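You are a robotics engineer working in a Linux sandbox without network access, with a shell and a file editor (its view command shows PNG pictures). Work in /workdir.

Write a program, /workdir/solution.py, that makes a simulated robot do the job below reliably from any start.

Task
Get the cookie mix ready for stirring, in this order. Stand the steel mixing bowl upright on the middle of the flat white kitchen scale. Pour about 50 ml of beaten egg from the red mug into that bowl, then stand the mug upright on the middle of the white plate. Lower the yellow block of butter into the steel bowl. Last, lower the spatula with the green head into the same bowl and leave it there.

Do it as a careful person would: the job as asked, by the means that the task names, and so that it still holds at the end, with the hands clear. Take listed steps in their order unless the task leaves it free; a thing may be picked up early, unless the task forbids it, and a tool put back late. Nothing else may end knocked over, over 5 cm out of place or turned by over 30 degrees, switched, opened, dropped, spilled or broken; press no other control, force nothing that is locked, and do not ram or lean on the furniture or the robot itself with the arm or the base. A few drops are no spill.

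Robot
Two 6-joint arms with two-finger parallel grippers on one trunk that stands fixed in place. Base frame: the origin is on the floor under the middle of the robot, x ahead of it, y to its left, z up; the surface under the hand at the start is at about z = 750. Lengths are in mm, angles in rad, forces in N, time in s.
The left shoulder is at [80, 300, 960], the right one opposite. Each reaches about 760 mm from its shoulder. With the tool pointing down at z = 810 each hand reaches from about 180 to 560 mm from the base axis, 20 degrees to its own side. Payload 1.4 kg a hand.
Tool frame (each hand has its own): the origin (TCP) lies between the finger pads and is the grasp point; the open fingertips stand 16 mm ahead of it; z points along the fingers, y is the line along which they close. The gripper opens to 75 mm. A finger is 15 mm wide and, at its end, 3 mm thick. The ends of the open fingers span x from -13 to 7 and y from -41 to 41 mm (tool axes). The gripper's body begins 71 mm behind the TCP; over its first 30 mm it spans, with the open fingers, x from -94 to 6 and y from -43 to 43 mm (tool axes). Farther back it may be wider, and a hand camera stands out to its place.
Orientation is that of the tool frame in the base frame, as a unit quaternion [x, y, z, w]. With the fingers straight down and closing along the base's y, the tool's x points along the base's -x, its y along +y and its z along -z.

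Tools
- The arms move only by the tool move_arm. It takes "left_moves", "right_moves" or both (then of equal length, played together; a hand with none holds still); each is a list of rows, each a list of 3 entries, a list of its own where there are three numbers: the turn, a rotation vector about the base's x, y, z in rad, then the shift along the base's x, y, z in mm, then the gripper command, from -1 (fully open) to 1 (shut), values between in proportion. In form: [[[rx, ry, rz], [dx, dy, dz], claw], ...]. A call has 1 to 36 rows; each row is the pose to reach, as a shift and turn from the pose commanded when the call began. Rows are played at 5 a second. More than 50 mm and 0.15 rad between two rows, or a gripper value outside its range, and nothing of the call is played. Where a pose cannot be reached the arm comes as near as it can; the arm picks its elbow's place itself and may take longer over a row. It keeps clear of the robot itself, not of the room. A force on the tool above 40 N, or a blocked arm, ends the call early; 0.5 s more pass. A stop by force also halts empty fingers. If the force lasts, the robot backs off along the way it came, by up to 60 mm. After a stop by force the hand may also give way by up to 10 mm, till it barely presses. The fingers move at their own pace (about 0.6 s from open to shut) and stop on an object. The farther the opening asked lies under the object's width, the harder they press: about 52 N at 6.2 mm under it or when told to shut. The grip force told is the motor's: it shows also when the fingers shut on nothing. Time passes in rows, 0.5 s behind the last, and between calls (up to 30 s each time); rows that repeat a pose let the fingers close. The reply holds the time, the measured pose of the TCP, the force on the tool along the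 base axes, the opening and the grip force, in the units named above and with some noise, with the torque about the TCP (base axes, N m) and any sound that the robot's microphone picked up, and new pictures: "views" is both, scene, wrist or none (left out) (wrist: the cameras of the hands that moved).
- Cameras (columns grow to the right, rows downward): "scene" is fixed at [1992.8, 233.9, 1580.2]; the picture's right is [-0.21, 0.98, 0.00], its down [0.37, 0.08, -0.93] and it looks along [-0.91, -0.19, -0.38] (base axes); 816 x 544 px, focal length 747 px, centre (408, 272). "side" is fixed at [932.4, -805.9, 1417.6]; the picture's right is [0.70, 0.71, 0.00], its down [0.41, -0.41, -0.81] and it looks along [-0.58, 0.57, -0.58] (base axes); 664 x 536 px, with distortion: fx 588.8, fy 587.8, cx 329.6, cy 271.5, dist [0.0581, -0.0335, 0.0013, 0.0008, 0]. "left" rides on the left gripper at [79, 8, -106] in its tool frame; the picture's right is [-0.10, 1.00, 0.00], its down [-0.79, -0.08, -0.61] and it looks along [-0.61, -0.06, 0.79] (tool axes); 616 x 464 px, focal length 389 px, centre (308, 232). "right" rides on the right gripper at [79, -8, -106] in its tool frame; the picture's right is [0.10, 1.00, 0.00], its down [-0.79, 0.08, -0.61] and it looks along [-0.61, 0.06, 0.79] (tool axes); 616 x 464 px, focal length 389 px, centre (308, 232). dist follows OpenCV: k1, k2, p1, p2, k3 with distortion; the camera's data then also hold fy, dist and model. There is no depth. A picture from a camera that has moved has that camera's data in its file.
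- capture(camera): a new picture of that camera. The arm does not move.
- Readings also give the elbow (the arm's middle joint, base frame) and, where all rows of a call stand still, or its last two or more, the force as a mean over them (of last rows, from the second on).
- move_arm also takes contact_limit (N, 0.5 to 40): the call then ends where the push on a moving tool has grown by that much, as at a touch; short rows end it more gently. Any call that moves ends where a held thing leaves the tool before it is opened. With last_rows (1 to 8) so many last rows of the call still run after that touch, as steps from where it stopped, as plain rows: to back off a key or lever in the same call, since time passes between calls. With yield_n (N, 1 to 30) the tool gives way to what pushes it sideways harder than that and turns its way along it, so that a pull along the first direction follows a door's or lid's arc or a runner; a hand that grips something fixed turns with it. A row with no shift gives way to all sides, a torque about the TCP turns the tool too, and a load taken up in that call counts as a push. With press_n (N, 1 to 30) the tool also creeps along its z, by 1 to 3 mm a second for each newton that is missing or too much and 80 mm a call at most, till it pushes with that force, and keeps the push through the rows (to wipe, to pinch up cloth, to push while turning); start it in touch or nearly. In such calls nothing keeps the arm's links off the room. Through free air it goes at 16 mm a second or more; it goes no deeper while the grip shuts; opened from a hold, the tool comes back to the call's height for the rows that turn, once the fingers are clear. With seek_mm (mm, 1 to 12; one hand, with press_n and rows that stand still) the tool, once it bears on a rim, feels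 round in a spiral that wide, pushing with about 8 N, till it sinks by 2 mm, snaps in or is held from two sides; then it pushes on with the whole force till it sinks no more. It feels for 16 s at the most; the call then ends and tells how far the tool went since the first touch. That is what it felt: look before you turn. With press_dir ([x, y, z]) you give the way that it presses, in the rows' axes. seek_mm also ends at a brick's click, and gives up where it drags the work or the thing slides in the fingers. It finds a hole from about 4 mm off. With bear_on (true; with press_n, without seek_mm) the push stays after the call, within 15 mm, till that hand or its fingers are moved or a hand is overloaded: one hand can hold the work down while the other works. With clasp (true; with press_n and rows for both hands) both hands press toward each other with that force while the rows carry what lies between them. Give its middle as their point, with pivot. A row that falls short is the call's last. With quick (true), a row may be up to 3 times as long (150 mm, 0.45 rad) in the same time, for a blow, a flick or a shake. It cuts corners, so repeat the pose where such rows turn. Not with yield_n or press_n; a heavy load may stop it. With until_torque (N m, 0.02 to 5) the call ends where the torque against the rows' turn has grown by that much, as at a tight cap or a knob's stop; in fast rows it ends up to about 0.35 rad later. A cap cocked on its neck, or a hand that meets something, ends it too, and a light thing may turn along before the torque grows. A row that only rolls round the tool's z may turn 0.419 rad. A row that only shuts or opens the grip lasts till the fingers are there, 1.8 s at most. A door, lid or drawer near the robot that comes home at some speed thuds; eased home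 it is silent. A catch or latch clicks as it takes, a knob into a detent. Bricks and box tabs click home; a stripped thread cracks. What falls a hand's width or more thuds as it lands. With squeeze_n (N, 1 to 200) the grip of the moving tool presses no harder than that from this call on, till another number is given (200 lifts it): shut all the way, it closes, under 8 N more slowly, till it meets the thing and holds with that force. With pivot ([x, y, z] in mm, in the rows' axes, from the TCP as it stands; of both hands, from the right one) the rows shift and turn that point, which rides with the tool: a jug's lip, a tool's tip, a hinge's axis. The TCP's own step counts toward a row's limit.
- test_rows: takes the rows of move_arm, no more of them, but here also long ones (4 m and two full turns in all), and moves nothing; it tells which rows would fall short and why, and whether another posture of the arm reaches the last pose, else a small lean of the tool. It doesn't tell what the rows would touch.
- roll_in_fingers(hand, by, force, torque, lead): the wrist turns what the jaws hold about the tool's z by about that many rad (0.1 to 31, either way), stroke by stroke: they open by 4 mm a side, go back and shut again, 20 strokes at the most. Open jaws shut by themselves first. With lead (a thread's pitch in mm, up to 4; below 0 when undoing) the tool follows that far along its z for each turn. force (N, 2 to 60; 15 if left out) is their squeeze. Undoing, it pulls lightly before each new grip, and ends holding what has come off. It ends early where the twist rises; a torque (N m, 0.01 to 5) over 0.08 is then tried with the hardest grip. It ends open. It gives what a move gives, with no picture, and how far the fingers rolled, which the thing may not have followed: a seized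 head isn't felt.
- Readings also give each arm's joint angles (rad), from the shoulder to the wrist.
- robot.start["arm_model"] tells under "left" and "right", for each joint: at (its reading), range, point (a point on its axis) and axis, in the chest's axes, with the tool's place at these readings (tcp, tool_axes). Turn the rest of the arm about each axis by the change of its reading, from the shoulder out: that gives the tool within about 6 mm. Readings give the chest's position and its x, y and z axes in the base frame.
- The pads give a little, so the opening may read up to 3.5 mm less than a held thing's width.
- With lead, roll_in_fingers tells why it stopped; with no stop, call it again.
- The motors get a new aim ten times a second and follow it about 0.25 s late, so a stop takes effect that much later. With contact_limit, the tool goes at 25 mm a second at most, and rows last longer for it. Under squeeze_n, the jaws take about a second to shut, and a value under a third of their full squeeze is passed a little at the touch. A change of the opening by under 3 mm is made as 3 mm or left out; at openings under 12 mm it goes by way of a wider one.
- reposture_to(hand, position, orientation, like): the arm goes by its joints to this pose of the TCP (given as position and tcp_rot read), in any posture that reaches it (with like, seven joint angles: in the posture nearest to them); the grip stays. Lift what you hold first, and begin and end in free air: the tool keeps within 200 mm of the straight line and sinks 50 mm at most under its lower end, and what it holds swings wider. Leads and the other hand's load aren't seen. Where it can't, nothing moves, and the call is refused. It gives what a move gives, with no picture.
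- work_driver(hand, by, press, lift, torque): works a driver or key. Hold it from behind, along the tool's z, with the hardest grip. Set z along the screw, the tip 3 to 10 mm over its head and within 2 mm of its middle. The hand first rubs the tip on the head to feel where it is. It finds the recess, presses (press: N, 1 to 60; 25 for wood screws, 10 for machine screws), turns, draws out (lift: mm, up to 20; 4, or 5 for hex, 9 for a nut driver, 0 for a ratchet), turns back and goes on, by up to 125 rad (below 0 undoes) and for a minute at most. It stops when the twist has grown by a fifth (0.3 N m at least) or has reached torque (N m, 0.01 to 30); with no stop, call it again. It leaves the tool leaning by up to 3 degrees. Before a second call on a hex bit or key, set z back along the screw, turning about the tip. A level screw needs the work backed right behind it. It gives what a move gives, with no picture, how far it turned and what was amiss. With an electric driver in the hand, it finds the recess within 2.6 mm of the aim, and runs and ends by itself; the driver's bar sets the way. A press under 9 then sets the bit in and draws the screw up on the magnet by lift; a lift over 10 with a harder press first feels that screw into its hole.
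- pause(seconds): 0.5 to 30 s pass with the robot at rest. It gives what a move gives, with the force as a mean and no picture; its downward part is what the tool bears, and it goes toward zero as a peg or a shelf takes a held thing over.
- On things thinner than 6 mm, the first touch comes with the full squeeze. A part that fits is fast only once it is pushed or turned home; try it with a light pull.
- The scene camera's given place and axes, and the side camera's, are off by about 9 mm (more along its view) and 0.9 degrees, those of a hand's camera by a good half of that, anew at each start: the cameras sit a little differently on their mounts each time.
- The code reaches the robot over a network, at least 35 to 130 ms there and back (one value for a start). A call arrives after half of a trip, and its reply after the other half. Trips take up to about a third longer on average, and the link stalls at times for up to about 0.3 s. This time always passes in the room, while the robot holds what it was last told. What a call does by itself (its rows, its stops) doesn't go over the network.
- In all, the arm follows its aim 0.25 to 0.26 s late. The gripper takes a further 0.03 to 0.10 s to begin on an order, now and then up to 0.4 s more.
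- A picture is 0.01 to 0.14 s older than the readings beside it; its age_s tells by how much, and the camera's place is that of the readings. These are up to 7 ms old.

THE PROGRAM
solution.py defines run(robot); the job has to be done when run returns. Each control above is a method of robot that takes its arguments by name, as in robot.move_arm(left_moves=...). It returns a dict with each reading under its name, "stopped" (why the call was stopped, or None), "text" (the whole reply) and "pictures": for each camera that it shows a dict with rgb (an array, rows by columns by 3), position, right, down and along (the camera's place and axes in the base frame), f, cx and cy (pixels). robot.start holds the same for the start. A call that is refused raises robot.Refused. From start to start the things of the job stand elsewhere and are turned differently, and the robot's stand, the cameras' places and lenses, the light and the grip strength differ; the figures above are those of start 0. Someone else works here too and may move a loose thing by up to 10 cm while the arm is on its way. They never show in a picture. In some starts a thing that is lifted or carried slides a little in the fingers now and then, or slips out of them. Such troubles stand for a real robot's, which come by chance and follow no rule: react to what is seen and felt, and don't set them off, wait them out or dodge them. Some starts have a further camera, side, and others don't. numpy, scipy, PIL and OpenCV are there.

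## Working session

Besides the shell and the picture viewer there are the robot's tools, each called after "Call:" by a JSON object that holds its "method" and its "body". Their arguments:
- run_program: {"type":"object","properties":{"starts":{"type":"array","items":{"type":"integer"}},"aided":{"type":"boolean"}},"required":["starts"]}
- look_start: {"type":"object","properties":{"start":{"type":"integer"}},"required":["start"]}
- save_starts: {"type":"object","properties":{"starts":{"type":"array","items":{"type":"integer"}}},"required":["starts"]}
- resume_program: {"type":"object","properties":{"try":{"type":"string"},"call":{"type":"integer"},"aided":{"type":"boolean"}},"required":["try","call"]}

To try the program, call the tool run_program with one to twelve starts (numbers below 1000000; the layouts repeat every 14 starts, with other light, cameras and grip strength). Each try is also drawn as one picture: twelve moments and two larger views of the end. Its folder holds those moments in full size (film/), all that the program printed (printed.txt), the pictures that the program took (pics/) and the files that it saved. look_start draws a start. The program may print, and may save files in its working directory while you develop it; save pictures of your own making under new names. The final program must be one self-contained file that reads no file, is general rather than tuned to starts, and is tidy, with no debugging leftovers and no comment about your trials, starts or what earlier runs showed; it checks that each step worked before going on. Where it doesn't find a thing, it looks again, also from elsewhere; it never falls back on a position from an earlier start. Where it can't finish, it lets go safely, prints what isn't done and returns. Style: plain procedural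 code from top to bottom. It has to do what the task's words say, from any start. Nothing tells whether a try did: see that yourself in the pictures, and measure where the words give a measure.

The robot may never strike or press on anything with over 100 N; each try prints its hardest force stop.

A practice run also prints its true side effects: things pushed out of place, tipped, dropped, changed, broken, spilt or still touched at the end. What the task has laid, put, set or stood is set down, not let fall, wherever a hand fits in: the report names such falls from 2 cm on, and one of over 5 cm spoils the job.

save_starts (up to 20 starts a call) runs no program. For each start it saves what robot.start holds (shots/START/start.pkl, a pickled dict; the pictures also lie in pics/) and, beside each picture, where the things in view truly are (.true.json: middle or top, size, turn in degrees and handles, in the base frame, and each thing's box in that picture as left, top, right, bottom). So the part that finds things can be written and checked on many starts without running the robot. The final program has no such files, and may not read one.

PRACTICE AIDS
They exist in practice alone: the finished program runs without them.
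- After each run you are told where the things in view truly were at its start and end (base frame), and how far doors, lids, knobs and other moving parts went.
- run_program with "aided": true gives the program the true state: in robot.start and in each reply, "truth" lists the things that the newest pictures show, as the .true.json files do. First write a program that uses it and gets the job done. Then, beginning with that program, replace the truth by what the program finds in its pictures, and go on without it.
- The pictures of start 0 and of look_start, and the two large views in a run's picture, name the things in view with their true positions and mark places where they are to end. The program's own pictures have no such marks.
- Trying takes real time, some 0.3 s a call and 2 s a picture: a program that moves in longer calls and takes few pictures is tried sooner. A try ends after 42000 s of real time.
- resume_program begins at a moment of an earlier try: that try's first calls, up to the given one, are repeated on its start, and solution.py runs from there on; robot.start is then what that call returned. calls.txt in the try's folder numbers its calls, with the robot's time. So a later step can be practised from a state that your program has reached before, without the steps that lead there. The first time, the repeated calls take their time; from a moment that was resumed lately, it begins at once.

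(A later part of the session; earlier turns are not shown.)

View /workdir/tmp/m.png

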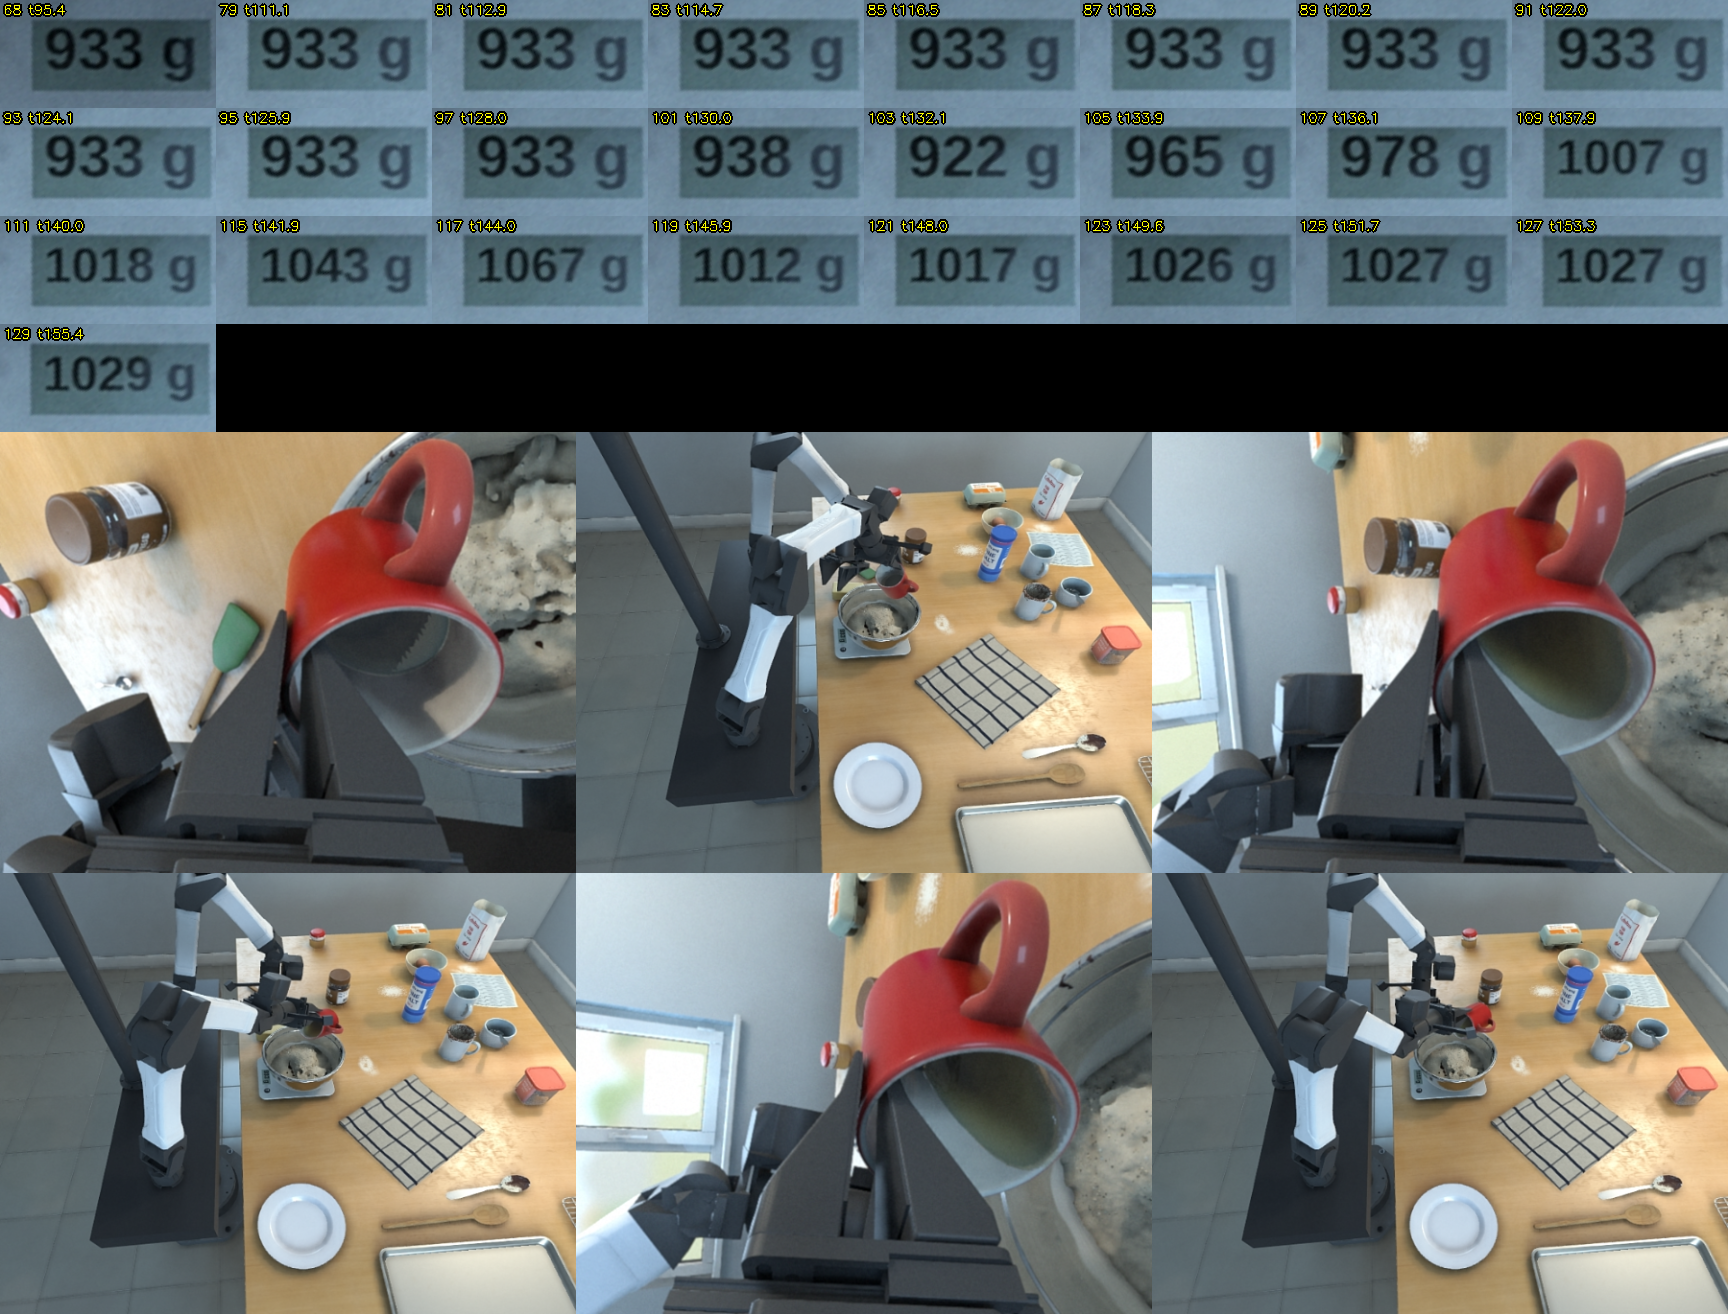

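```bash
cd /workdir && ls src dev tmp runs && wc -l src/*.py && cat src/p1_geometry.py
```

```text
dev:
build.sh
lib0.py
mont.py
off.py
ov.py
rec.py
vis0.py

runs:
002_start0
003_start3
004_start0
004_start21
004_start4
004_start9
006_start6
006_start7
007_start5
007_start7
008_start3
009_start3

src:
p1_geometry.py
p2_vision.py
p3_motion.py
p4_handling.py
p5_task.py

tmp:
a.png
b.png
body.py
cal.pkl
cams_007_start5.pkl
cams_007_start7.pkl
f_left.png
f_right.png
m.png
m0.png
m1.png
m2.png
m21.png
m3.png
m4.png
m9.png
o0.png
o1.png
o10.png
o11.png
o12.png
o2.png
o3.png
o4.png
o5.png
o6.png
o7.png
o8.png
o9.png
t1.py
t10.py
t11.py
t12.py
t13.py
t14.py
t15.py
t16.py
t17.py
t18.py
t19.py
t2.py
t20.py
t21.py
t3.py
t4.py
t5.py
t6.py
t7.py
t8.py
t9.py
  281 src/p1_geometry.py
  327 src/p2_vision.py
  228 src/p3_motion.py
  128 src/p4_handling.py
  106 src/p5_task.py
 1070 total
"""Gets the cookie mix ready: bowl onto the scale, egg in, mug onto the plate, butter in, spatula in.

Lengths are in mm. A pose is a 4 x 4 matrix in the base frame. The arms are not quite where they
read, so one Kalman filter holds both the arms' errors and the things' poses, and every picture of
a hand camera refines it by fitting the things' outlines. The egg is weighed on the scale's display.
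"""
from itertools import islice, product
from types import SimpleNamespace

import cv2
import numpy as np
from scipy.spatial import ConvexHull
from scipy.spatial.transform import Rotation

TABLE = 750.0
HANDS = ("left", "right")
UP = np.array([0.0, 0.0, 1.0])
JOINTS = [0, 1, 3, 4, 5, 6]


class GiveUp(Exception):
    """A step cannot be finished."""


# ---------------------------------------------------------------- geometry

def turn(vector):
    return cv2.Rodrigues(np.asarray(vector, float))[0]


def turn_vector(matrix):
    return Rotation.from_matrix(matrix[:3, :3]).as_rotvec()


def pose(position=(0, 0, 0), axes=np.eye(3)):
    matrix = np.eye(4)
    matrix[:3, :3], matrix[:3, 3] = axes, position
    return matrix


def spin(axis, degrees, through=(0, 0, 0)):
    """The pose that turns about an axis through a point."""
    axes = turn(unit(axis) * np.radians(degrees))
    return pose(through - axes @ through, axes)


def carry(matrix, points):
    return np.asarray(points, float) @ matrix[:3, :3].T + matrix[:3, 3]


def inverse(matrix):
    return pose(-matrix[:3, :3].T @ matrix[:3, 3], matrix[:3, :3].T)


def unit(vector):
    return np.asarray(vector, float) / (np.linalg.norm(vector, axis=-1, keepdims=True) + 1e-12)


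def heading(degrees):
    return np.array([np.cos(np.radians(degrees)), np.sin(np.radians(degrees)), 0.0])


def bearing(vector):
    return np.degrees(np.arctan2(vector[1], vector[0]))


def wrapped(degrees):
    return (degrees + 180) % 360 - 180


def gap(a, b):
    """Distance of two poses as seen from above."""
    return np.linalg.norm(a[:2, 3] - b[:2, 3])


def lean(matrix):
    return np.degrees(np.arccos(np.clip(matrix[2, 2], -1, 1)))


def tool_down(position, yaw):
    """Fingers straight down; at yaw 0 the camera is on the robot's side and looks ahead."""
    return pose(position, spin(UP, yaw)[:3, :3] @ np.diag([-1.0, 1.0, -1.0]))


def squared_up(axes):
    u, _, vt = np.linalg.svd(np.asarray(axes, float))
    return u @ vt


def ramp(values, low, high):
    return np.clip((values - low) / (high - low), 0, 1)


# ---------------------------------------------------------------- the things' shapes
# Each thing's own frame stands on the table under its middle. x points from the scale's display to
# its pan, to the mug's handle, along the butter, and from the spatula's handle to its head, whose
# middle is its origin.

def ring(radius, z, x=0.0, y=0.0, count=48):
    return np.array([radius * heading(a) + (x, y, z) for a in np.arange(count) * 360 / count])


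def slab(half_x, half_y, corner, z, x=0.0):
    return np.vstack([ring(corner, z, x + i * (half_x - corner), j * (half_y - corner), 16)
                      for i in (-1, 1) for j in (-1, 1)])


def mirrored(points):
    return np.array([(x, side * y, z) for x, y, z in points for side in (-1, 1)], float)


PAN = np.array([18.0, 0.0, 18.0])
DISPLAY = np.array([-86.0, 0.0, 18.0])
PLATE_FLOOR = 8.0
BOWL_RADIUS, BOWL_HEIGHT = 117.0, 101.0
MUG_RADIUS, MUG_HEIGHT = 39.0, 95.0
MUG_HANDLE = np.array([(50, 0, 79), (60, 0, 79), (69, 0, 72), (72, 0, 60), (70, 0, 46), (62, 0, 34)], float)
BUTTER = np.array([100.0, 55.0, 36.0])
SPATULA_END, SPATULA_TIP = -215.0, 51.0

# An outline is the silhouette of some points, with the channel that drops across it going outward.
OUTLINES = {
    "scale": [(slab(110, 85, 19, 17.3), "blue"), (slab(12, 30, 0.5, 18, DISPLAY[0]), "dark")],
    "plate": [(ring(100, 21), "blue")],
    "bowl": [(np.vstack([ring(114 + 3 * np.cos(a), 98 + 3 * np.sin(a)) for a in np.arange(8) * np.pi / 4]), "steel")],
    "mug": [(ring(37.8, 95), "green"), (np.vstack([ring(39.5, 93.5), ring(37.3, 6), ring(35, 1)]), "red")],
    "butter": [(np.vstack([slab(49.7, 27.2, 2, 2), slab(49.7, 27.2, 2, 33.5), slab(48, 25.5, 2, 36)]), "yellow")],
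    "spatula": [(mirrored([(-54, 10, 3), (-54, 10, 10), (-52, 13, 6), (-28, 26.5, 5), (46, 27, 5),
                           (48.5, 22, 5), (50.5, 13, 5), (51.5, 4, 5)]), "green")],
}
THINGS = list(OUTLINES)

# Points round the things that are carried.
BODIES = {
    "bowl": np.vstack([ring(r, z, count=24) for r, z in ((58, 0), (76, 10), (91, 25), (103, 50), (117, 95), (117, 101))]),
    "mug": np.vstack([ring(40, 0, count=24), ring(40, 95, count=24), MUG_HANDLE + (5, 0, 0)]),
    "butter": OUTLINES["butter"][0][0],
    "spatula": np.vstack([OUTLINES["spatula"][0][0], mirrored([(x, 9, 6) for x in np.linspace(SPATULA_END, -60, 9)])]),
}

# For the search from above: height of the telling face, its outline, its colour, the yaws to try.
FACES = {
    "scale": (18, slab(110, 85, 19, 0), "white", range(0, 180, 10)),
    "plate": (21, ring(100, 0), "white", [0]),
    "bowl": (99, ring(117, 0), "steel", [0]),
    "mug": (95, ring(37.8, 0), "green", [0]),
    "butter": (26, slab(51, 30, 3, 0), "yellow", range(0, 180, 15)),
    "spatula": (6, OUTLINES["spatula"][0][0], "green", range(0, 360, 15)),
}


# ---------------------------------------------------------------- the arms and the filter
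# An arm's errors: a small turn and shift of the link before each joint, and of the camera's mount.
# A thing's entries: a turn and a shift from its reference pose, both along the base axes.

LINK_TILT = np.radians([0.9, 0.2, 0.15, 0.1, 0.15, 0.1])
JOINT_OFFSET = np.radians([0.6, 0.7, 0.3, 3.0, 1.3, 1.8])
LINK_SHIFT = [9.0, 2.3, 0.5, 0.5, 0.5, 2.0]
MOUNT_SPREAD = np.r_[np.radians([0.4] * 3), [3.2] * 3]
PICTURE_SPREAD = np.r_[np.radians([0.2] * 3), [1.2] * 3]
RESTING_SPREAD = np.array([0.002, 0.002, 0.5, 60.0, 60.0, 0.5])
SLOTS = {hand: slice(42 * i, 42 * i + 42) for i, hand in enumerate(HANDS)}
SLOTS.update({name: slice(84 + 6 * i, 90 + 6 * i) for i, name in enumerate(THINGS)})


def arm_of(start, hand):
    told, picture = start["arm_model"][hand], start["pictures"][hand]
    chest = pose(start["chest position"], squared_up(np.transpose(start["chest axes"])))
    return SimpleNamespace(
        at=np.array(told["at"])[JOINTS], limits=np.array(told["range"])[JOINTS],
        points=carry(chest, np.array(told["point"])[JOINTS]),
        axes=unit(np.array(told["axis"])[JOINTS] @ chest[:3, :3].T),
        tool=chest @ pose(told["tcp"], squared_up(np.transpose(told["tool_axes"]))),
        mount=inverse(read_tool(start, hand)) @ read_camera(picture), lens=picture, stills=[],
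        claw=-1.0, command=read_tool(start, hand), load=None, borne=None)


def begin(robot):
    """Everything that the program knows, in one record."""
    arms = {hand: arm_of(robot.start, hand) for hand in HANDS}
    size = SLOTS[THINGS[-1]].stop
    cover = np.eye(size)
    for hand, arm in arms.items():
        block = np.diag(np.r_[np.c_[np.repeat(LINK_TILT, 3).reshape(6, 3), np.repeat(LINK_SHIFT, 3).reshape(6, 3)].ravel(),
                              MOUNT_SPREAD] ** 2)
        for j, axis in enumerate(arm.axes):
            block[6 * j:6 * j + 3, 6 * j:6 * j + 3] += np.outer(axis, axis) * JOINT_OFFSET[j] ** 2
        cover[SLOTS[hand], SLOTS[hand]], arm.drift = block, 0.002 * block
    return SimpleNamespace(robot=robot, reply=robot.start, arms=arms, mean=np.zeros(size), cover=cover,
                           references={}, held={}, supports=dict.fromkeys(THINGS, 0.0), wood={}, handle_seen=False)


def read_tool(reply, hand):
    return pose(reply[hand + "_position"], Rotation.from_quat(reply[hand + "_tcp_rot"]).as_matrix())


def read_camera(picture):
    return pose(picture["position"], squared_up(np.c_[picture["right"], picture["down"], picture["along"]]))


def read_joints(reply, hand):
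    return np.array(reply[hand + "_joint angles"])[JOINTS]


def forward(arm, joints, errors=None):
    """The tool's pose, and for each joint its point, its axis and the axes of the link before it."""
    chain, links = np.eye(4), []
    for j, (point, axis) in enumerate(zip(arm.points, arm.axes)):
        if errors is not None:
            tilt = turn(errors[6 * j:6 * j + 3])
            chain = chain @ pose(point - tilt @ point + errors[6 * j + 3:6 * j + 6], tilt)
        links.append((carry(chain, point), chain[:3, :3] @ axis, chain[:3, :3]))
        axes = turn(axis * (joints[j] - arm.at[j]))
        chain = chain @ pose(point - axes @ point, axes)
    return chain @ arm.tool, links


def solve_joints(S, hand, target, guess=None):
    """Joint readings that bring the true tool to a pose, and the room left to the limits (rad)."""
    arm = S.arms[hand]
    joints = arm.at.copy() if guess is None else guess.copy()
    for _ in range(30):
        tool, links = forward(arm, joints, S.mean[SLOTS[hand]])
        miss = np.r_[target[:3, 3] - tool[:3, 3], 200 * turn_vector(target[:3, :3] @ tool[:3, :3].T)]
        if np.abs(miss).max() < 0.1:
            return joints, np.minimum(joints - arm.limits[:, 0], arm.limits[:, 1] - joints).min()
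        points, axes = np.array([link[0] for link in links]), np.array([link[1] for link in links])
        slope = np.c_[np.cross(axes, tool[:3, 3] - points), 200 * axes].T
        step = np.linalg.solve(slope.T @ slope + 50 * np.eye(6), slope.T @ miss)
        joints = np.clip(joints + step * min(1, 0.6 / np.abs(step).max()), *arm.limits.T)
    return joints, -np.linalg.norm(miss) / 200


def true_tool(S, hand):
    return forward(S.arms[hand], read_joints(S.reply, hand), S.mean[SLOTS[hand]])[0]


def mount_error(mean, hand):
    errors = mean[SLOTS[hand]]
    return pose(errors[39:], turn(errors[36:39]))


def true_camera(S, view, mean):
    """A picture's camera pose, and how its turn and shift depend on the arm's errors."""
    arm = S.arms[view.hand]
    tool, links = forward(arm, view.joints, mean[SLOTS[view.hand]])
    camera = tool @ view.mount @ mount_error(mean, view.hand)
    slope = []
    for point, _, axes in links + [(camera[:3, 3], None, camera[:3, :3])]:
        slope += [np.c_[axes.T, np.cross(axes.T, camera[:3, 3] - point)], np.c_[np.zeros((3, 3)), axes.T]]
    return camera, np.vstack(slope).T


def nudged(matrix, change):
    return pose(matrix[:3, 3] + change[3:], turn(change[:3]) @ matrix[:3, :3])


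def where(S, name):
    if name in S.held:
        hand, grip = S.held[name]
        return true_tool(S, hand) @ grip
    return nudged(S.references[name], S.mean[SLOTS[name]])


def forgetting(S, name, spread):
    """The filter's mean and covariance without what it knew of a thing."""
    mean, cover, slot = S.mean.copy(), S.cover.copy(), SLOTS[name]
    mean[slot], cover[slot, :], cover[:, slot] = 0, 0, 0
    cover[slot, slot] = np.diag(spread ** 2)
    return mean, cover


def assume(S, name, matrix):
    S.mean, S.cover = forgetting(S, name, RESTING_SPREAD)
    S.references[name] = matrix


def standing(position, yaw, height=0.0):
    return pose((position[0], position[1], TABLE + height), spin(UP, yaw)[:3, :3])
```

```bash
cd /workdir && cat src/p2_vision.py
```

```text
# ---------------------------------------------------------------- pictures

FINGER = np.array([(7, 0, 16), (7, 4, 16), (-9, 0, 16), (-45, 0, -20), (-94, 0, -60), (7, 25, -45), (7, 33, -71), (7, 0, -71)])
FINGERTIP = np.array([6.0, 1.5, 15.5])
WOOD = np.array([-0.18, -0.3, 5.0])
CELL = 3.0
REACHES = (16, 16, 13, 10, 7, 5, 4, 3, 2.5, 2.5)
EDGE_NOISE, FINE_DEPTH = 1.5, 270.0
EDGE_STEP = {"blue": 0.035, "dark": 0.025, "steel": 0.03, "red": 0.04, "yellow": 0.012, "green": 0.04}


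def project(lens, camera, points):
    local = (np.asarray(points, float) - camera[:3, 3]) @ camera[:3, :3]
    return local[..., :2] / np.maximum(local[..., 2:], 1.0) * lens["f"] + (lens["cx"], lens["cy"])


def sample(image, pixels):
    grid = np.asarray(pixels, np.float32).reshape(len(pixels), -1, 2)
    values = cv2.remap(image, grid[..., 0], grid[..., 1], cv2.INTER_LINEAR, borderMode=cv2.BORDER_CONSTANT)
    return values.reshape(pixels.shape[:-1] + image.shape[2:])


def finger_points(points, side, width):
    return (points + (0, width / 2, 0)) * (1, side, 1)


def view_of(S, hand, reply):
    """A hand camera's picture with its colours measured against the table's wood."""
    picture, width = reply["pictures"][hand], S.reply[hand + "_width"]
    joints = read_joints(S.reply, hand)
    mount = inverse(forward(S.arms[hand], joints)[0]) @ read_camera(picture)
    free = np.zeros(picture["rgb"].shape[:2], np.uint8)
    free[2:int(0.8 * len(free)), 2:-2] = 1
    for side in (-1, 1):
        corners = project(picture, S.arms[hand].mount @ mount_error(S.mean, hand), finger_points(FINGER, side, width))
        corners = cv2.convexHull(np.clip(corners, -3000, 3000).astype(np.int32))
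        cv2.fillConvexPoly(free, corners, 0)
        cv2.polylines(free, [corners], True, 0, 10 if len(S.arms[hand].stills) > 2 else 30)
    logs = np.log(cv2.GaussianBlur(picture["rgb"].astype(np.float32), (0, 0), 0.9) + 10)
    red, green, blue = logs.transpose(2, 0, 1)
    tones = np.dstack([green - red, blue - green, green])
    woody = (free > 0) & (np.abs(tones[..., :2] - WOOD[:2]) < (0.1, 0.12)).all(axis=2) & (green > 4.3)
    if woody.mean() > 0.15:
        S.wood[hand] = np.median(tones[woody], axis=0)
    greener, bluer, brighter = (tones - S.wood.get(hand, WOOD)).astype(np.float32).transpose(2, 0, 1)
    pale = ramp(greener, -0.02, 0.07) * ramp(bluer, 0.08, 0.18) * ramp(greener, 0.5, 0.4)
    colours = {
        "white": pale * ramp(bluer, 0.17, 0.26) * ramp(brighter, -0.55, -0.3),
        "red": ramp(greener, -0.2, -0.36),
        "green": ramp(greener, 0.28, 0.4) * ramp(bluer, 0.3, 0.2),
        "yellow": ramp(greener, 0.04, 0.1) * ramp(greener, 0.35, 0.27) * ramp(bluer, 0.15, 0.08) * ramp(brighter, -0.3, -0.05),
    }
    channels = {"blue": blue, "dark": -red, "steel": 2 * blue - red - 0.5 * green,
                "red": red - green, "yellow": 1.25 * green - red - 0.1 * blue, "green": green - red}
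    return SimpleNamespace(hand=hand, lens=picture, joints=joints, mount=mount, free=free.astype(np.float32),
                           colours=colours, channels=channels, logs=logs)


def fit_mount(S, hand):
    """Corrects the camera's mount by the open fingertips, which stay dark in every picture."""
    arm, slot = S.arms[hand], slice(SLOTS[hand].stop - 6, SLOTS[hand].stop)
    brightest = cv2.GaussianBlur(np.max([still.max(axis=2) for still in arm.stills], axis=0).astype(np.float32), (0, 0), 0.7)
    tips = np.array([finger_points(FINGERTIP, side, 75.0) for side in (-1, 1)])
    found = []
    for column, row in project(arm.lens, arm.mount, tips).astype(int):
        window = brightest[row - 40:row + 70, column - 45:column + 45]
        low, high = np.percentile(window, [8, 70])
        _, labels, stats, _ = cv2.connectedComponentsWithStats((window < 0.55 * low + 0.45 * high).astype(np.uint8))
        if len(stats) < 2:
            return
        rows, columns = np.nonzero(labels == 1 + stats[1:, cv2.CC_STAT_AREA].argmax())
        found += [column - 45 + columns[rows <= rows.min() + 3].mean(), row - 40 + rows.min()]

    def expected(errors):
        return project(arm.lens, arm.mount @ pose(errors[3:], turn(errors[:3])), tips).ravel()

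    slope = np.zeros((4, len(S.mean)))
    slope[:, slot] = np.array([expected(S.mean[slot] + step) - expected(S.mean[slot]) for step in 1e-4 * np.eye(6)]).T / 1e-4
    surprise, spread = found - expected(S.mean[slot]), slope @ S.cover @ slope.T + 1.5 ** 2 * np.eye(4)
    if surprise @ np.linalg.solve(spread, surprise) < 25:
        gain = np.linalg.solve(spread, slope @ S.cover).T
        S.mean, S.cover = S.mean + gain @ surprise, S.cover - gain @ slope @ S.cover


def silhouette(lens, camera, matrix, points):
    """Points along the outline that a convex shape shows: in its frame, in the picture, and the outward normals."""
    local = carry(inverse(camera) @ matrix, points)
    points = points[local[:, 2] > 25]
    if len(points) < 4:
        return np.zeros((0, 3)), np.zeros((0, 2)), np.zeros((0, 2))
    pixels = project(lens, camera, carry(matrix, points))
    order = ConvexHull(pixels, qhull_options="QJ").vertices
    order = np.r_[order, order[0]]
    sides = np.diff(pixels[order], axis=0)
    lengths = np.r_[0, np.cumsum(np.linalg.norm(sides, axis=1))]
    marks = np.linspace(0, lengths[-1], int(np.clip(lengths[-1] / 5, 24, 120)), endpoint=False) + 0.3
    along = np.array([np.interp(marks, lengths, points[order, k]) for k in range(3)]).T
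    sides = unit(sides[np.clip(np.searchsorted(lengths, marks) - 1, 0, len(sides) - 1)])
    return along, project(lens, camera, carry(matrix, along)), np.c_[sides[:, 1], -sides[:, 0]]


def edges_near(view, channel, pixels, normals, reach):
    """Where a channel drops along each normal, and whether it clearly does."""
    steps = np.arange(-reach - 1.5, reach + 1.6, 0.5)
    tangents = np.c_[-normals[:, 1], normals[:, 0]]
    lines = pixels[:, None] + steps[:, None] * normals[:, None]
    values = np.mean([sample(view.channels[channel], lines + side * tangents[:, None]) for side in (-1.5, 0, 1.5)], axis=0)
    free = sample(view.free, lines) > 0.99
    drops, steps = (values[:, :-4] - values[:, 4:]) / 2 * (free[:, :-4] & free[:, 4:]), steps[2:-2]
    peaks = (drops[:, 1:-1] >= drops[:, :-2]) & (drops[:, 1:-1] >= drops[:, 2:])
    worth = peaks * np.sqrt(np.maximum(drops[:, 1:-1], 0)) * np.exp(-0.5 * (steps[1:-1] / reach) ** 2)
    rows, best = np.arange(len(pixels)), worth.argmax(axis=1) + 1
    before, peak, after = drops[rows, best - 1], drops[rows, best], drops[rows, best + 1]
    offsets = steps[best] + 0.25 * np.clip((before - after) / np.minimum(before - 2 * peak + after, -1e-9), -1, 1)
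    return pixels + offsets[:, None] * normals, (peak > EDGE_STEP[channel]) & peaks[rows, best - 1]


def fit(S, view, name, reference, prior, reaches, first=None):
    """An iterated Kalman update that lays a thing's outlines on the picture's edges. It changes nothing in S."""
    (mean, cover), slot, size = prior, SLOTS[name], len(S.mean)
    start, spread = np.r_[mean, np.zeros(6)], np.diag(np.r_[np.zeros(size), PICTURE_SPREAD ** 2])
    spread[:size, :size] = cover
    state = start if first is None else np.r_[first, np.zeros(6)]
    for reach in reaches:
        camera, arm_slope = true_camera(S, view, state)
        camera, matrix = nudged(camera, state[size:]), nudged(reference, state[slot])
        slopes, misses, shown, whole = [np.zeros((0, 12))], [np.zeros(0)], 0, 0
        for points, channel in OUTLINES[name]:
            along, pixels, normals = silhouette(view.lens, camera, matrix, points)
            if not len(along):
                return None
            world = carry(matrix, along)
            local = carry(inverse(camera), world)
            slack = np.clip(FINE_DEPTH / local[:, 2].mean(), 1, 2.5)
            edges, clear = edges_near(view, channel, pixels, normals, reach * slack)
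            free = sample(view.free, pixels) > 0.99
            shown, whole = shown + free.sum(), whole + len(free)
            pull = np.c_[normals, -(normals * local[:, :2]).sum(axis=1) / local[:, 2]] * view.lens["f"] / local[:, 2:]
            pull = pull @ camera[:3, :3].T
            slope = np.c_[np.cross(pull, world - camera[:3, 3]), -pull, np.cross(world - matrix[:3, 3], pull), pull]
            slopes.append(slope[clear & free] / slack)
            misses.append(((edges - pixels) * normals).sum(axis=1)[clear & free] / slack)
        slopes, misses = np.vstack(slopes), np.concatenate(misses)
        if len(misses) < 12:
            return None
        link = np.zeros((12, size + 6))
        link[:6, SLOTS[view.hand]], link[:6, size:], link[6:, slot] = arm_slope, np.eye(6), np.eye(6)
        local_spread, moved = link @ spread @ link.T, link @ (state - start)
        left = misses
        for _ in range(3):
            weights = 1 / (1 + (left / (0.45 * reach)) ** 2) ** (1 if reach > 6 else 2) / max(EDGE_NOISE, 0.35 * reach) ** 2
            knowledge = slopes.T @ (weights[:, None] * slopes)
            mixer = np.linalg.inv(np.eye(12) + knowledge @ local_spread)
            push = mixer @ (slopes.T @ (weights * (misses + slopes @ moved)))
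            left = misses + slopes @ (moved - local_spread @ push)
        state = start + spread @ link.T @ push
    cover = (spread - spread @ link.T @ mixer @ knowledge @ link @ spread)[:size, :size]
    return SimpleNamespace(mean=state[:size], cover=(cover + cover.T) / 2, reference=reference,
                           camera=nudged(true_camera(S, view, state)[0], state[size:]), pose=nudged(reference, state[slot]),
                           shown=shown / whole, match=(np.abs(left) < 1.3).sum() / shown, strain=push @ local_spread @ push)


def face_scores(view, name, pixels, free):
    """For each yaw, how well a thing's face covers its colour in a picture as seen from above."""
    _, outline, colour, yaws = FACES[name]
    likeness = (2 * sample(view.colours[colour], pixels) - 1) * free
    middle, disc = int(np.abs(outline[:, :2]).max() * 1.3 / CELL) + 8, cv2.getStructuringElement(cv2.MORPH_ELLIPSE, (11, 11))
    scores = []
    for yaw in yaws:
        face = np.zeros((2 * middle + 1,) * 2, np.float32)
        cv2.fillConvexPoly(face, cv2.convexHull(np.rint(carry(spin(UP, yaw), outline)[:, :2] / CELL + middle).astype(np.int32)), 1)
        around, border = cv2.dilate(face, disc) - face, face - cv2.erode(face, disc)
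        scores.append(cv2.filter2D(likeness, -1, (face / face.sum() + border / border.sum()) / 2 - 0.6 * around / around.sum()))
    return scores


def rim_scores(view, name, pixels, free):
    """How well a round rim lies on edges that drop outward, in a picture as seen from above."""
    _, outline, channel, _ = FACES[name]
    above = cv2.GaussianBlur(sample(view.channels[channel], pixels), (0, 0), 1.0)
    slopes = -np.dstack(np.gradient(above)[::-1]) * (cv2.erode(free.astype(np.float32), np.ones((5, 5)))[..., None] > 0.99)
    slopes /= np.linalg.norm(slopes, axis=2, keepdims=True) + 0.02
    radius = np.abs(outline[:, :2]).max() / CELL
    offsets = np.dstack(np.meshgrid(*[np.arange(-int(radius) - 4, int(radius) + 5)] * 2))
    band = np.exp(-0.5 * ((np.linalg.norm(offsets, axis=2) - radius) / 0.8) ** 2)
    score = sum(cv2.filter2D(slopes[..., k], -1, band * unit(offsets)[..., k] / band.sum()) for k in (0, 1))
    if name == "mug":
        nearby = (np.linalg.norm(offsets, axis=2) > radius).astype(np.float32)
        score *= ramp(cv2.filter2D(sample(view.colours["red"], pixels) * free, -1, nearby / nearby.sum()), 0.0, 0.04)
    return [score + 0.4]


def candidates(S, view, name, mean, near):
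    """The likeliest poses of a thing in a picture."""
    height, _, _, yaws = FACES[name]
    camera = true_camera(S, view, mean)[0]
    xs, ys = np.arange(40, 900, CELL), camera[1, 3] + np.arange(-600, 600, CELL)
    grid = np.dstack([*np.meshgrid(xs, ys), np.full((len(ys), len(xs)), TABLE + height + S.supports[name])])
    pixels = project(view.lens, camera, grid)
    free = sample(view.free, pixels) * ((grid - camera[:3, 3]) @ camera[:3, 2] > 30)
    allowed = (grid[..., 0] > 130) & (grid[..., 0] < 740)
    if near is not None:
        allowed &= np.linalg.norm(grid[..., :2] - near[:2, 3], axis=2) < 160
    scores = np.array((rim_scores if name in ("bowl", "mug") else face_scores)(view, name, pixels, free)) * allowed
    best, found = scores.max(axis=0), []
    while len(found) < 3 and best.max() > 0.62:
        row, column = np.unravel_index(best.argmax(), best.shape)
        found.append(standing(grid[row, column], yaws[scores[:, row, column].argmax()], S.supports[name]))
        best[np.linalg.norm(grid - grid[row, column], axis=2) < 35] = 0
    return found


def share(view, colour, camera, points):
    """How much of a colour the picture has at some points; None if it hardly shows them."""
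    pixels = project(view.lens, camera, points)
    free = sample(view.free, pixels) > 0.99
    return sample(view.colours[colour], pixels)[free].mean() if free.mean() > 0.3 else None


def display_contrast(view, camera, matrix):
    """How much darker the scale is at its display than at the same place of the other end."""
    patch = np.array([(x, y, 0) for x in (-7, 0, 7) for y in range(-24, 25, 6)])
    levels = []
    for middle in (DISPLAY, DISPLAY + (26, 0, 0)):
        pixels = project(view.lens, camera, carry(matrix, patch + middle))
        free = sample(view.free, pixels) > 0.99
        if free.mean() < 0.4:
            return 0.0
        levels.append(np.median(sample(view.logs, pixels)[free] @ (1.0, -1.0, 0.5)))
    return levels[1] - levels[0]


def trusted(result, least_shown=0.45):
    return result is not None and result.shown >= least_shown and result.match >= 0.6 and result.strain < 40


def search(S, view, name, near=None):
    """The best fit of a thing in a picture, whatever was known of its pose."""
    prior, results = forgetting(S, name, RESTING_SPREAD), []
    slope = true_camera(S, view, S.mean)[1][:3]
    arm_cover = S.cover[SLOTS[view.hand], SLOTS[view.hand]]
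    variances, directions = np.linalg.eigh(slope @ arm_cover @ slope.T)
    doubt = np.zeros(len(S.mean))
    doubt[SLOTS[view.hand]] = arm_cover @ slope.T @ directions[:, -1] / np.sqrt(variances[-1])
    for sigmas in (0, -1.3, 1.3) if variances[-1] > np.radians(1.5) ** 2 else (0,):
        first = prior[0] + sigmas * doubt
        for guess in candidates(S, view, name, first, near):
            for flip in (0, 180) if name in ("scale", "spatula") else (0,):
                result = fit(S, view, name, guess @ spin(UP, flip), prior, REACHES, first)
                if trusted(result) and (name != "scale" or display_contrast(view, result.camera, result.pose) > 0.08):
                    results.append(result)
    return max(results, key=lambda result: result.match * result.shown ** 0.5, default=None)


def adopt(S, name, result):
    S.mean, S.cover, S.references[name] = result.mean.copy(), result.cover, result.pose
    S.mean[SLOTS[name]] = 0


def unblocked(S, view, name):
    """The view without the parts where tall things stand before a thing."""
    camera, free = true_camera(S, view, S.mean)[0], view.free.copy()
    far = np.linalg.norm(where(S, name)[:3, 3] - camera[:3, 3]) if name in S.references else 0
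    for other in ({"bowl", "mug"} & set(S.references) | set(S.held)) - {name}:
        points = carry(where(S, other), BODIES[other])
        ahead = points[(points - camera[:3, 3]) @ camera[:3, 2] > 10]
        if len(ahead) > 2 and (other in S.held or np.linalg.norm(points.mean(axis=0) - camera[:3, 3]) < far + 30):
            hull = cv2.convexHull(np.clip(project(view.lens, camera, ahead), -9000, 9000).astype(np.int32))
            cv2.fillConvexPoly(free, hull, 0)
            cv2.polylines(free, [hull], True, 0, 8)
    return SimpleNamespace(**dict(vars(view), free=free))


def observe(S, view, name, least_shown=0.35):
    """Updates a resting thing from a picture. Tells whether the picture shows it, there or elsewhere."""
    view = unblocked(S, view, name)
    if name not in S.references:
        result = search(S, view, name)
    else:
        result = fit(S, view, name, S.references[name], (S.mean, S.cover), REACHES[1:])
        if not (trusted(result, least_shown) and result.strain < 22):
            result = search(S, view, name, where(S, name))
    if result is None:
        return False
    adopt(S, name, result)
    if name == "mug":
        find_handle(S, view, result.camera)
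    return True


def find_handle(S, view, camera):
    """Turns the mug's frame toward the red that stands out from its body."""
    mug = where(S, "mug")
    body = project(view.lens, camera, carry(mug, OUTLINES["mug"][1][0]))
    body = cv2.convexHull(np.clip(body, -3000, 3000).astype(np.int32))
    outside = view.free.copy()
    cv2.fillConvexPoly(outside, body, 0)
    cv2.polylines(outside, [body], True, 0, 6)
    yaws = np.arange(0, 360, 4)
    pixels = project(view.lens, camera, np.array([carry(mug @ spin(UP, yaw), MUG_HANDLE) for yaw in yaws]))
    scores = sample(outside * (2 * view.colours["red"] - 1), pixels).mean(axis=1)
    scores = (scores + np.roll(scores, 1) + np.roll(scores, -1)) / 3
    if scores.max() > 0.25:
        S.references["mug"] = S.references["mug"] @ spin(UP, yaws[scores.argmax()])
        S.handle_seen = True




def fit_loosely(S, view, name, pivot, degrees, shift, least_shown):
    """A thing's pose as this camera has it, free to swing about a point; None if it is not seen there."""
    reference, slot = where(S, name), SLOTS[name]
    swing = np.eye(6)
    swing[3:, :3] = np.cross(np.eye(3), reference[:3, 3] - pivot).T
    mean, cover = S.mean.copy(), np.zeros_like(S.cover)
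    mean[slot], cover[slot, slot] = 0, swing @ np.diag(np.r_[[np.radians(degrees)] * 3, [shift] * 3] ** 2) @ swing.T
    result = fit(S, unblocked(S, view, name), name, reference, (mean, cover), (24, 24, 20) + REACHES)
    return true_camera(S, view, mean)[0] @ inverse(result.camera) @ result.pose if trusted(result, least_shown) else None


def observe_held(S, view, name):
    """Measures how a held thing sits in the fingers. Tells whether the picture shows it."""
    tool = true_tool(S, view.hand)
    seen = fit_loosely(S, view, name, tool[:3, 3], 7, 3, 0.2)
    if seen is not None:
        S.held[name] = (view.hand, inverse(tool) @ seen)
    return seen is not None
```

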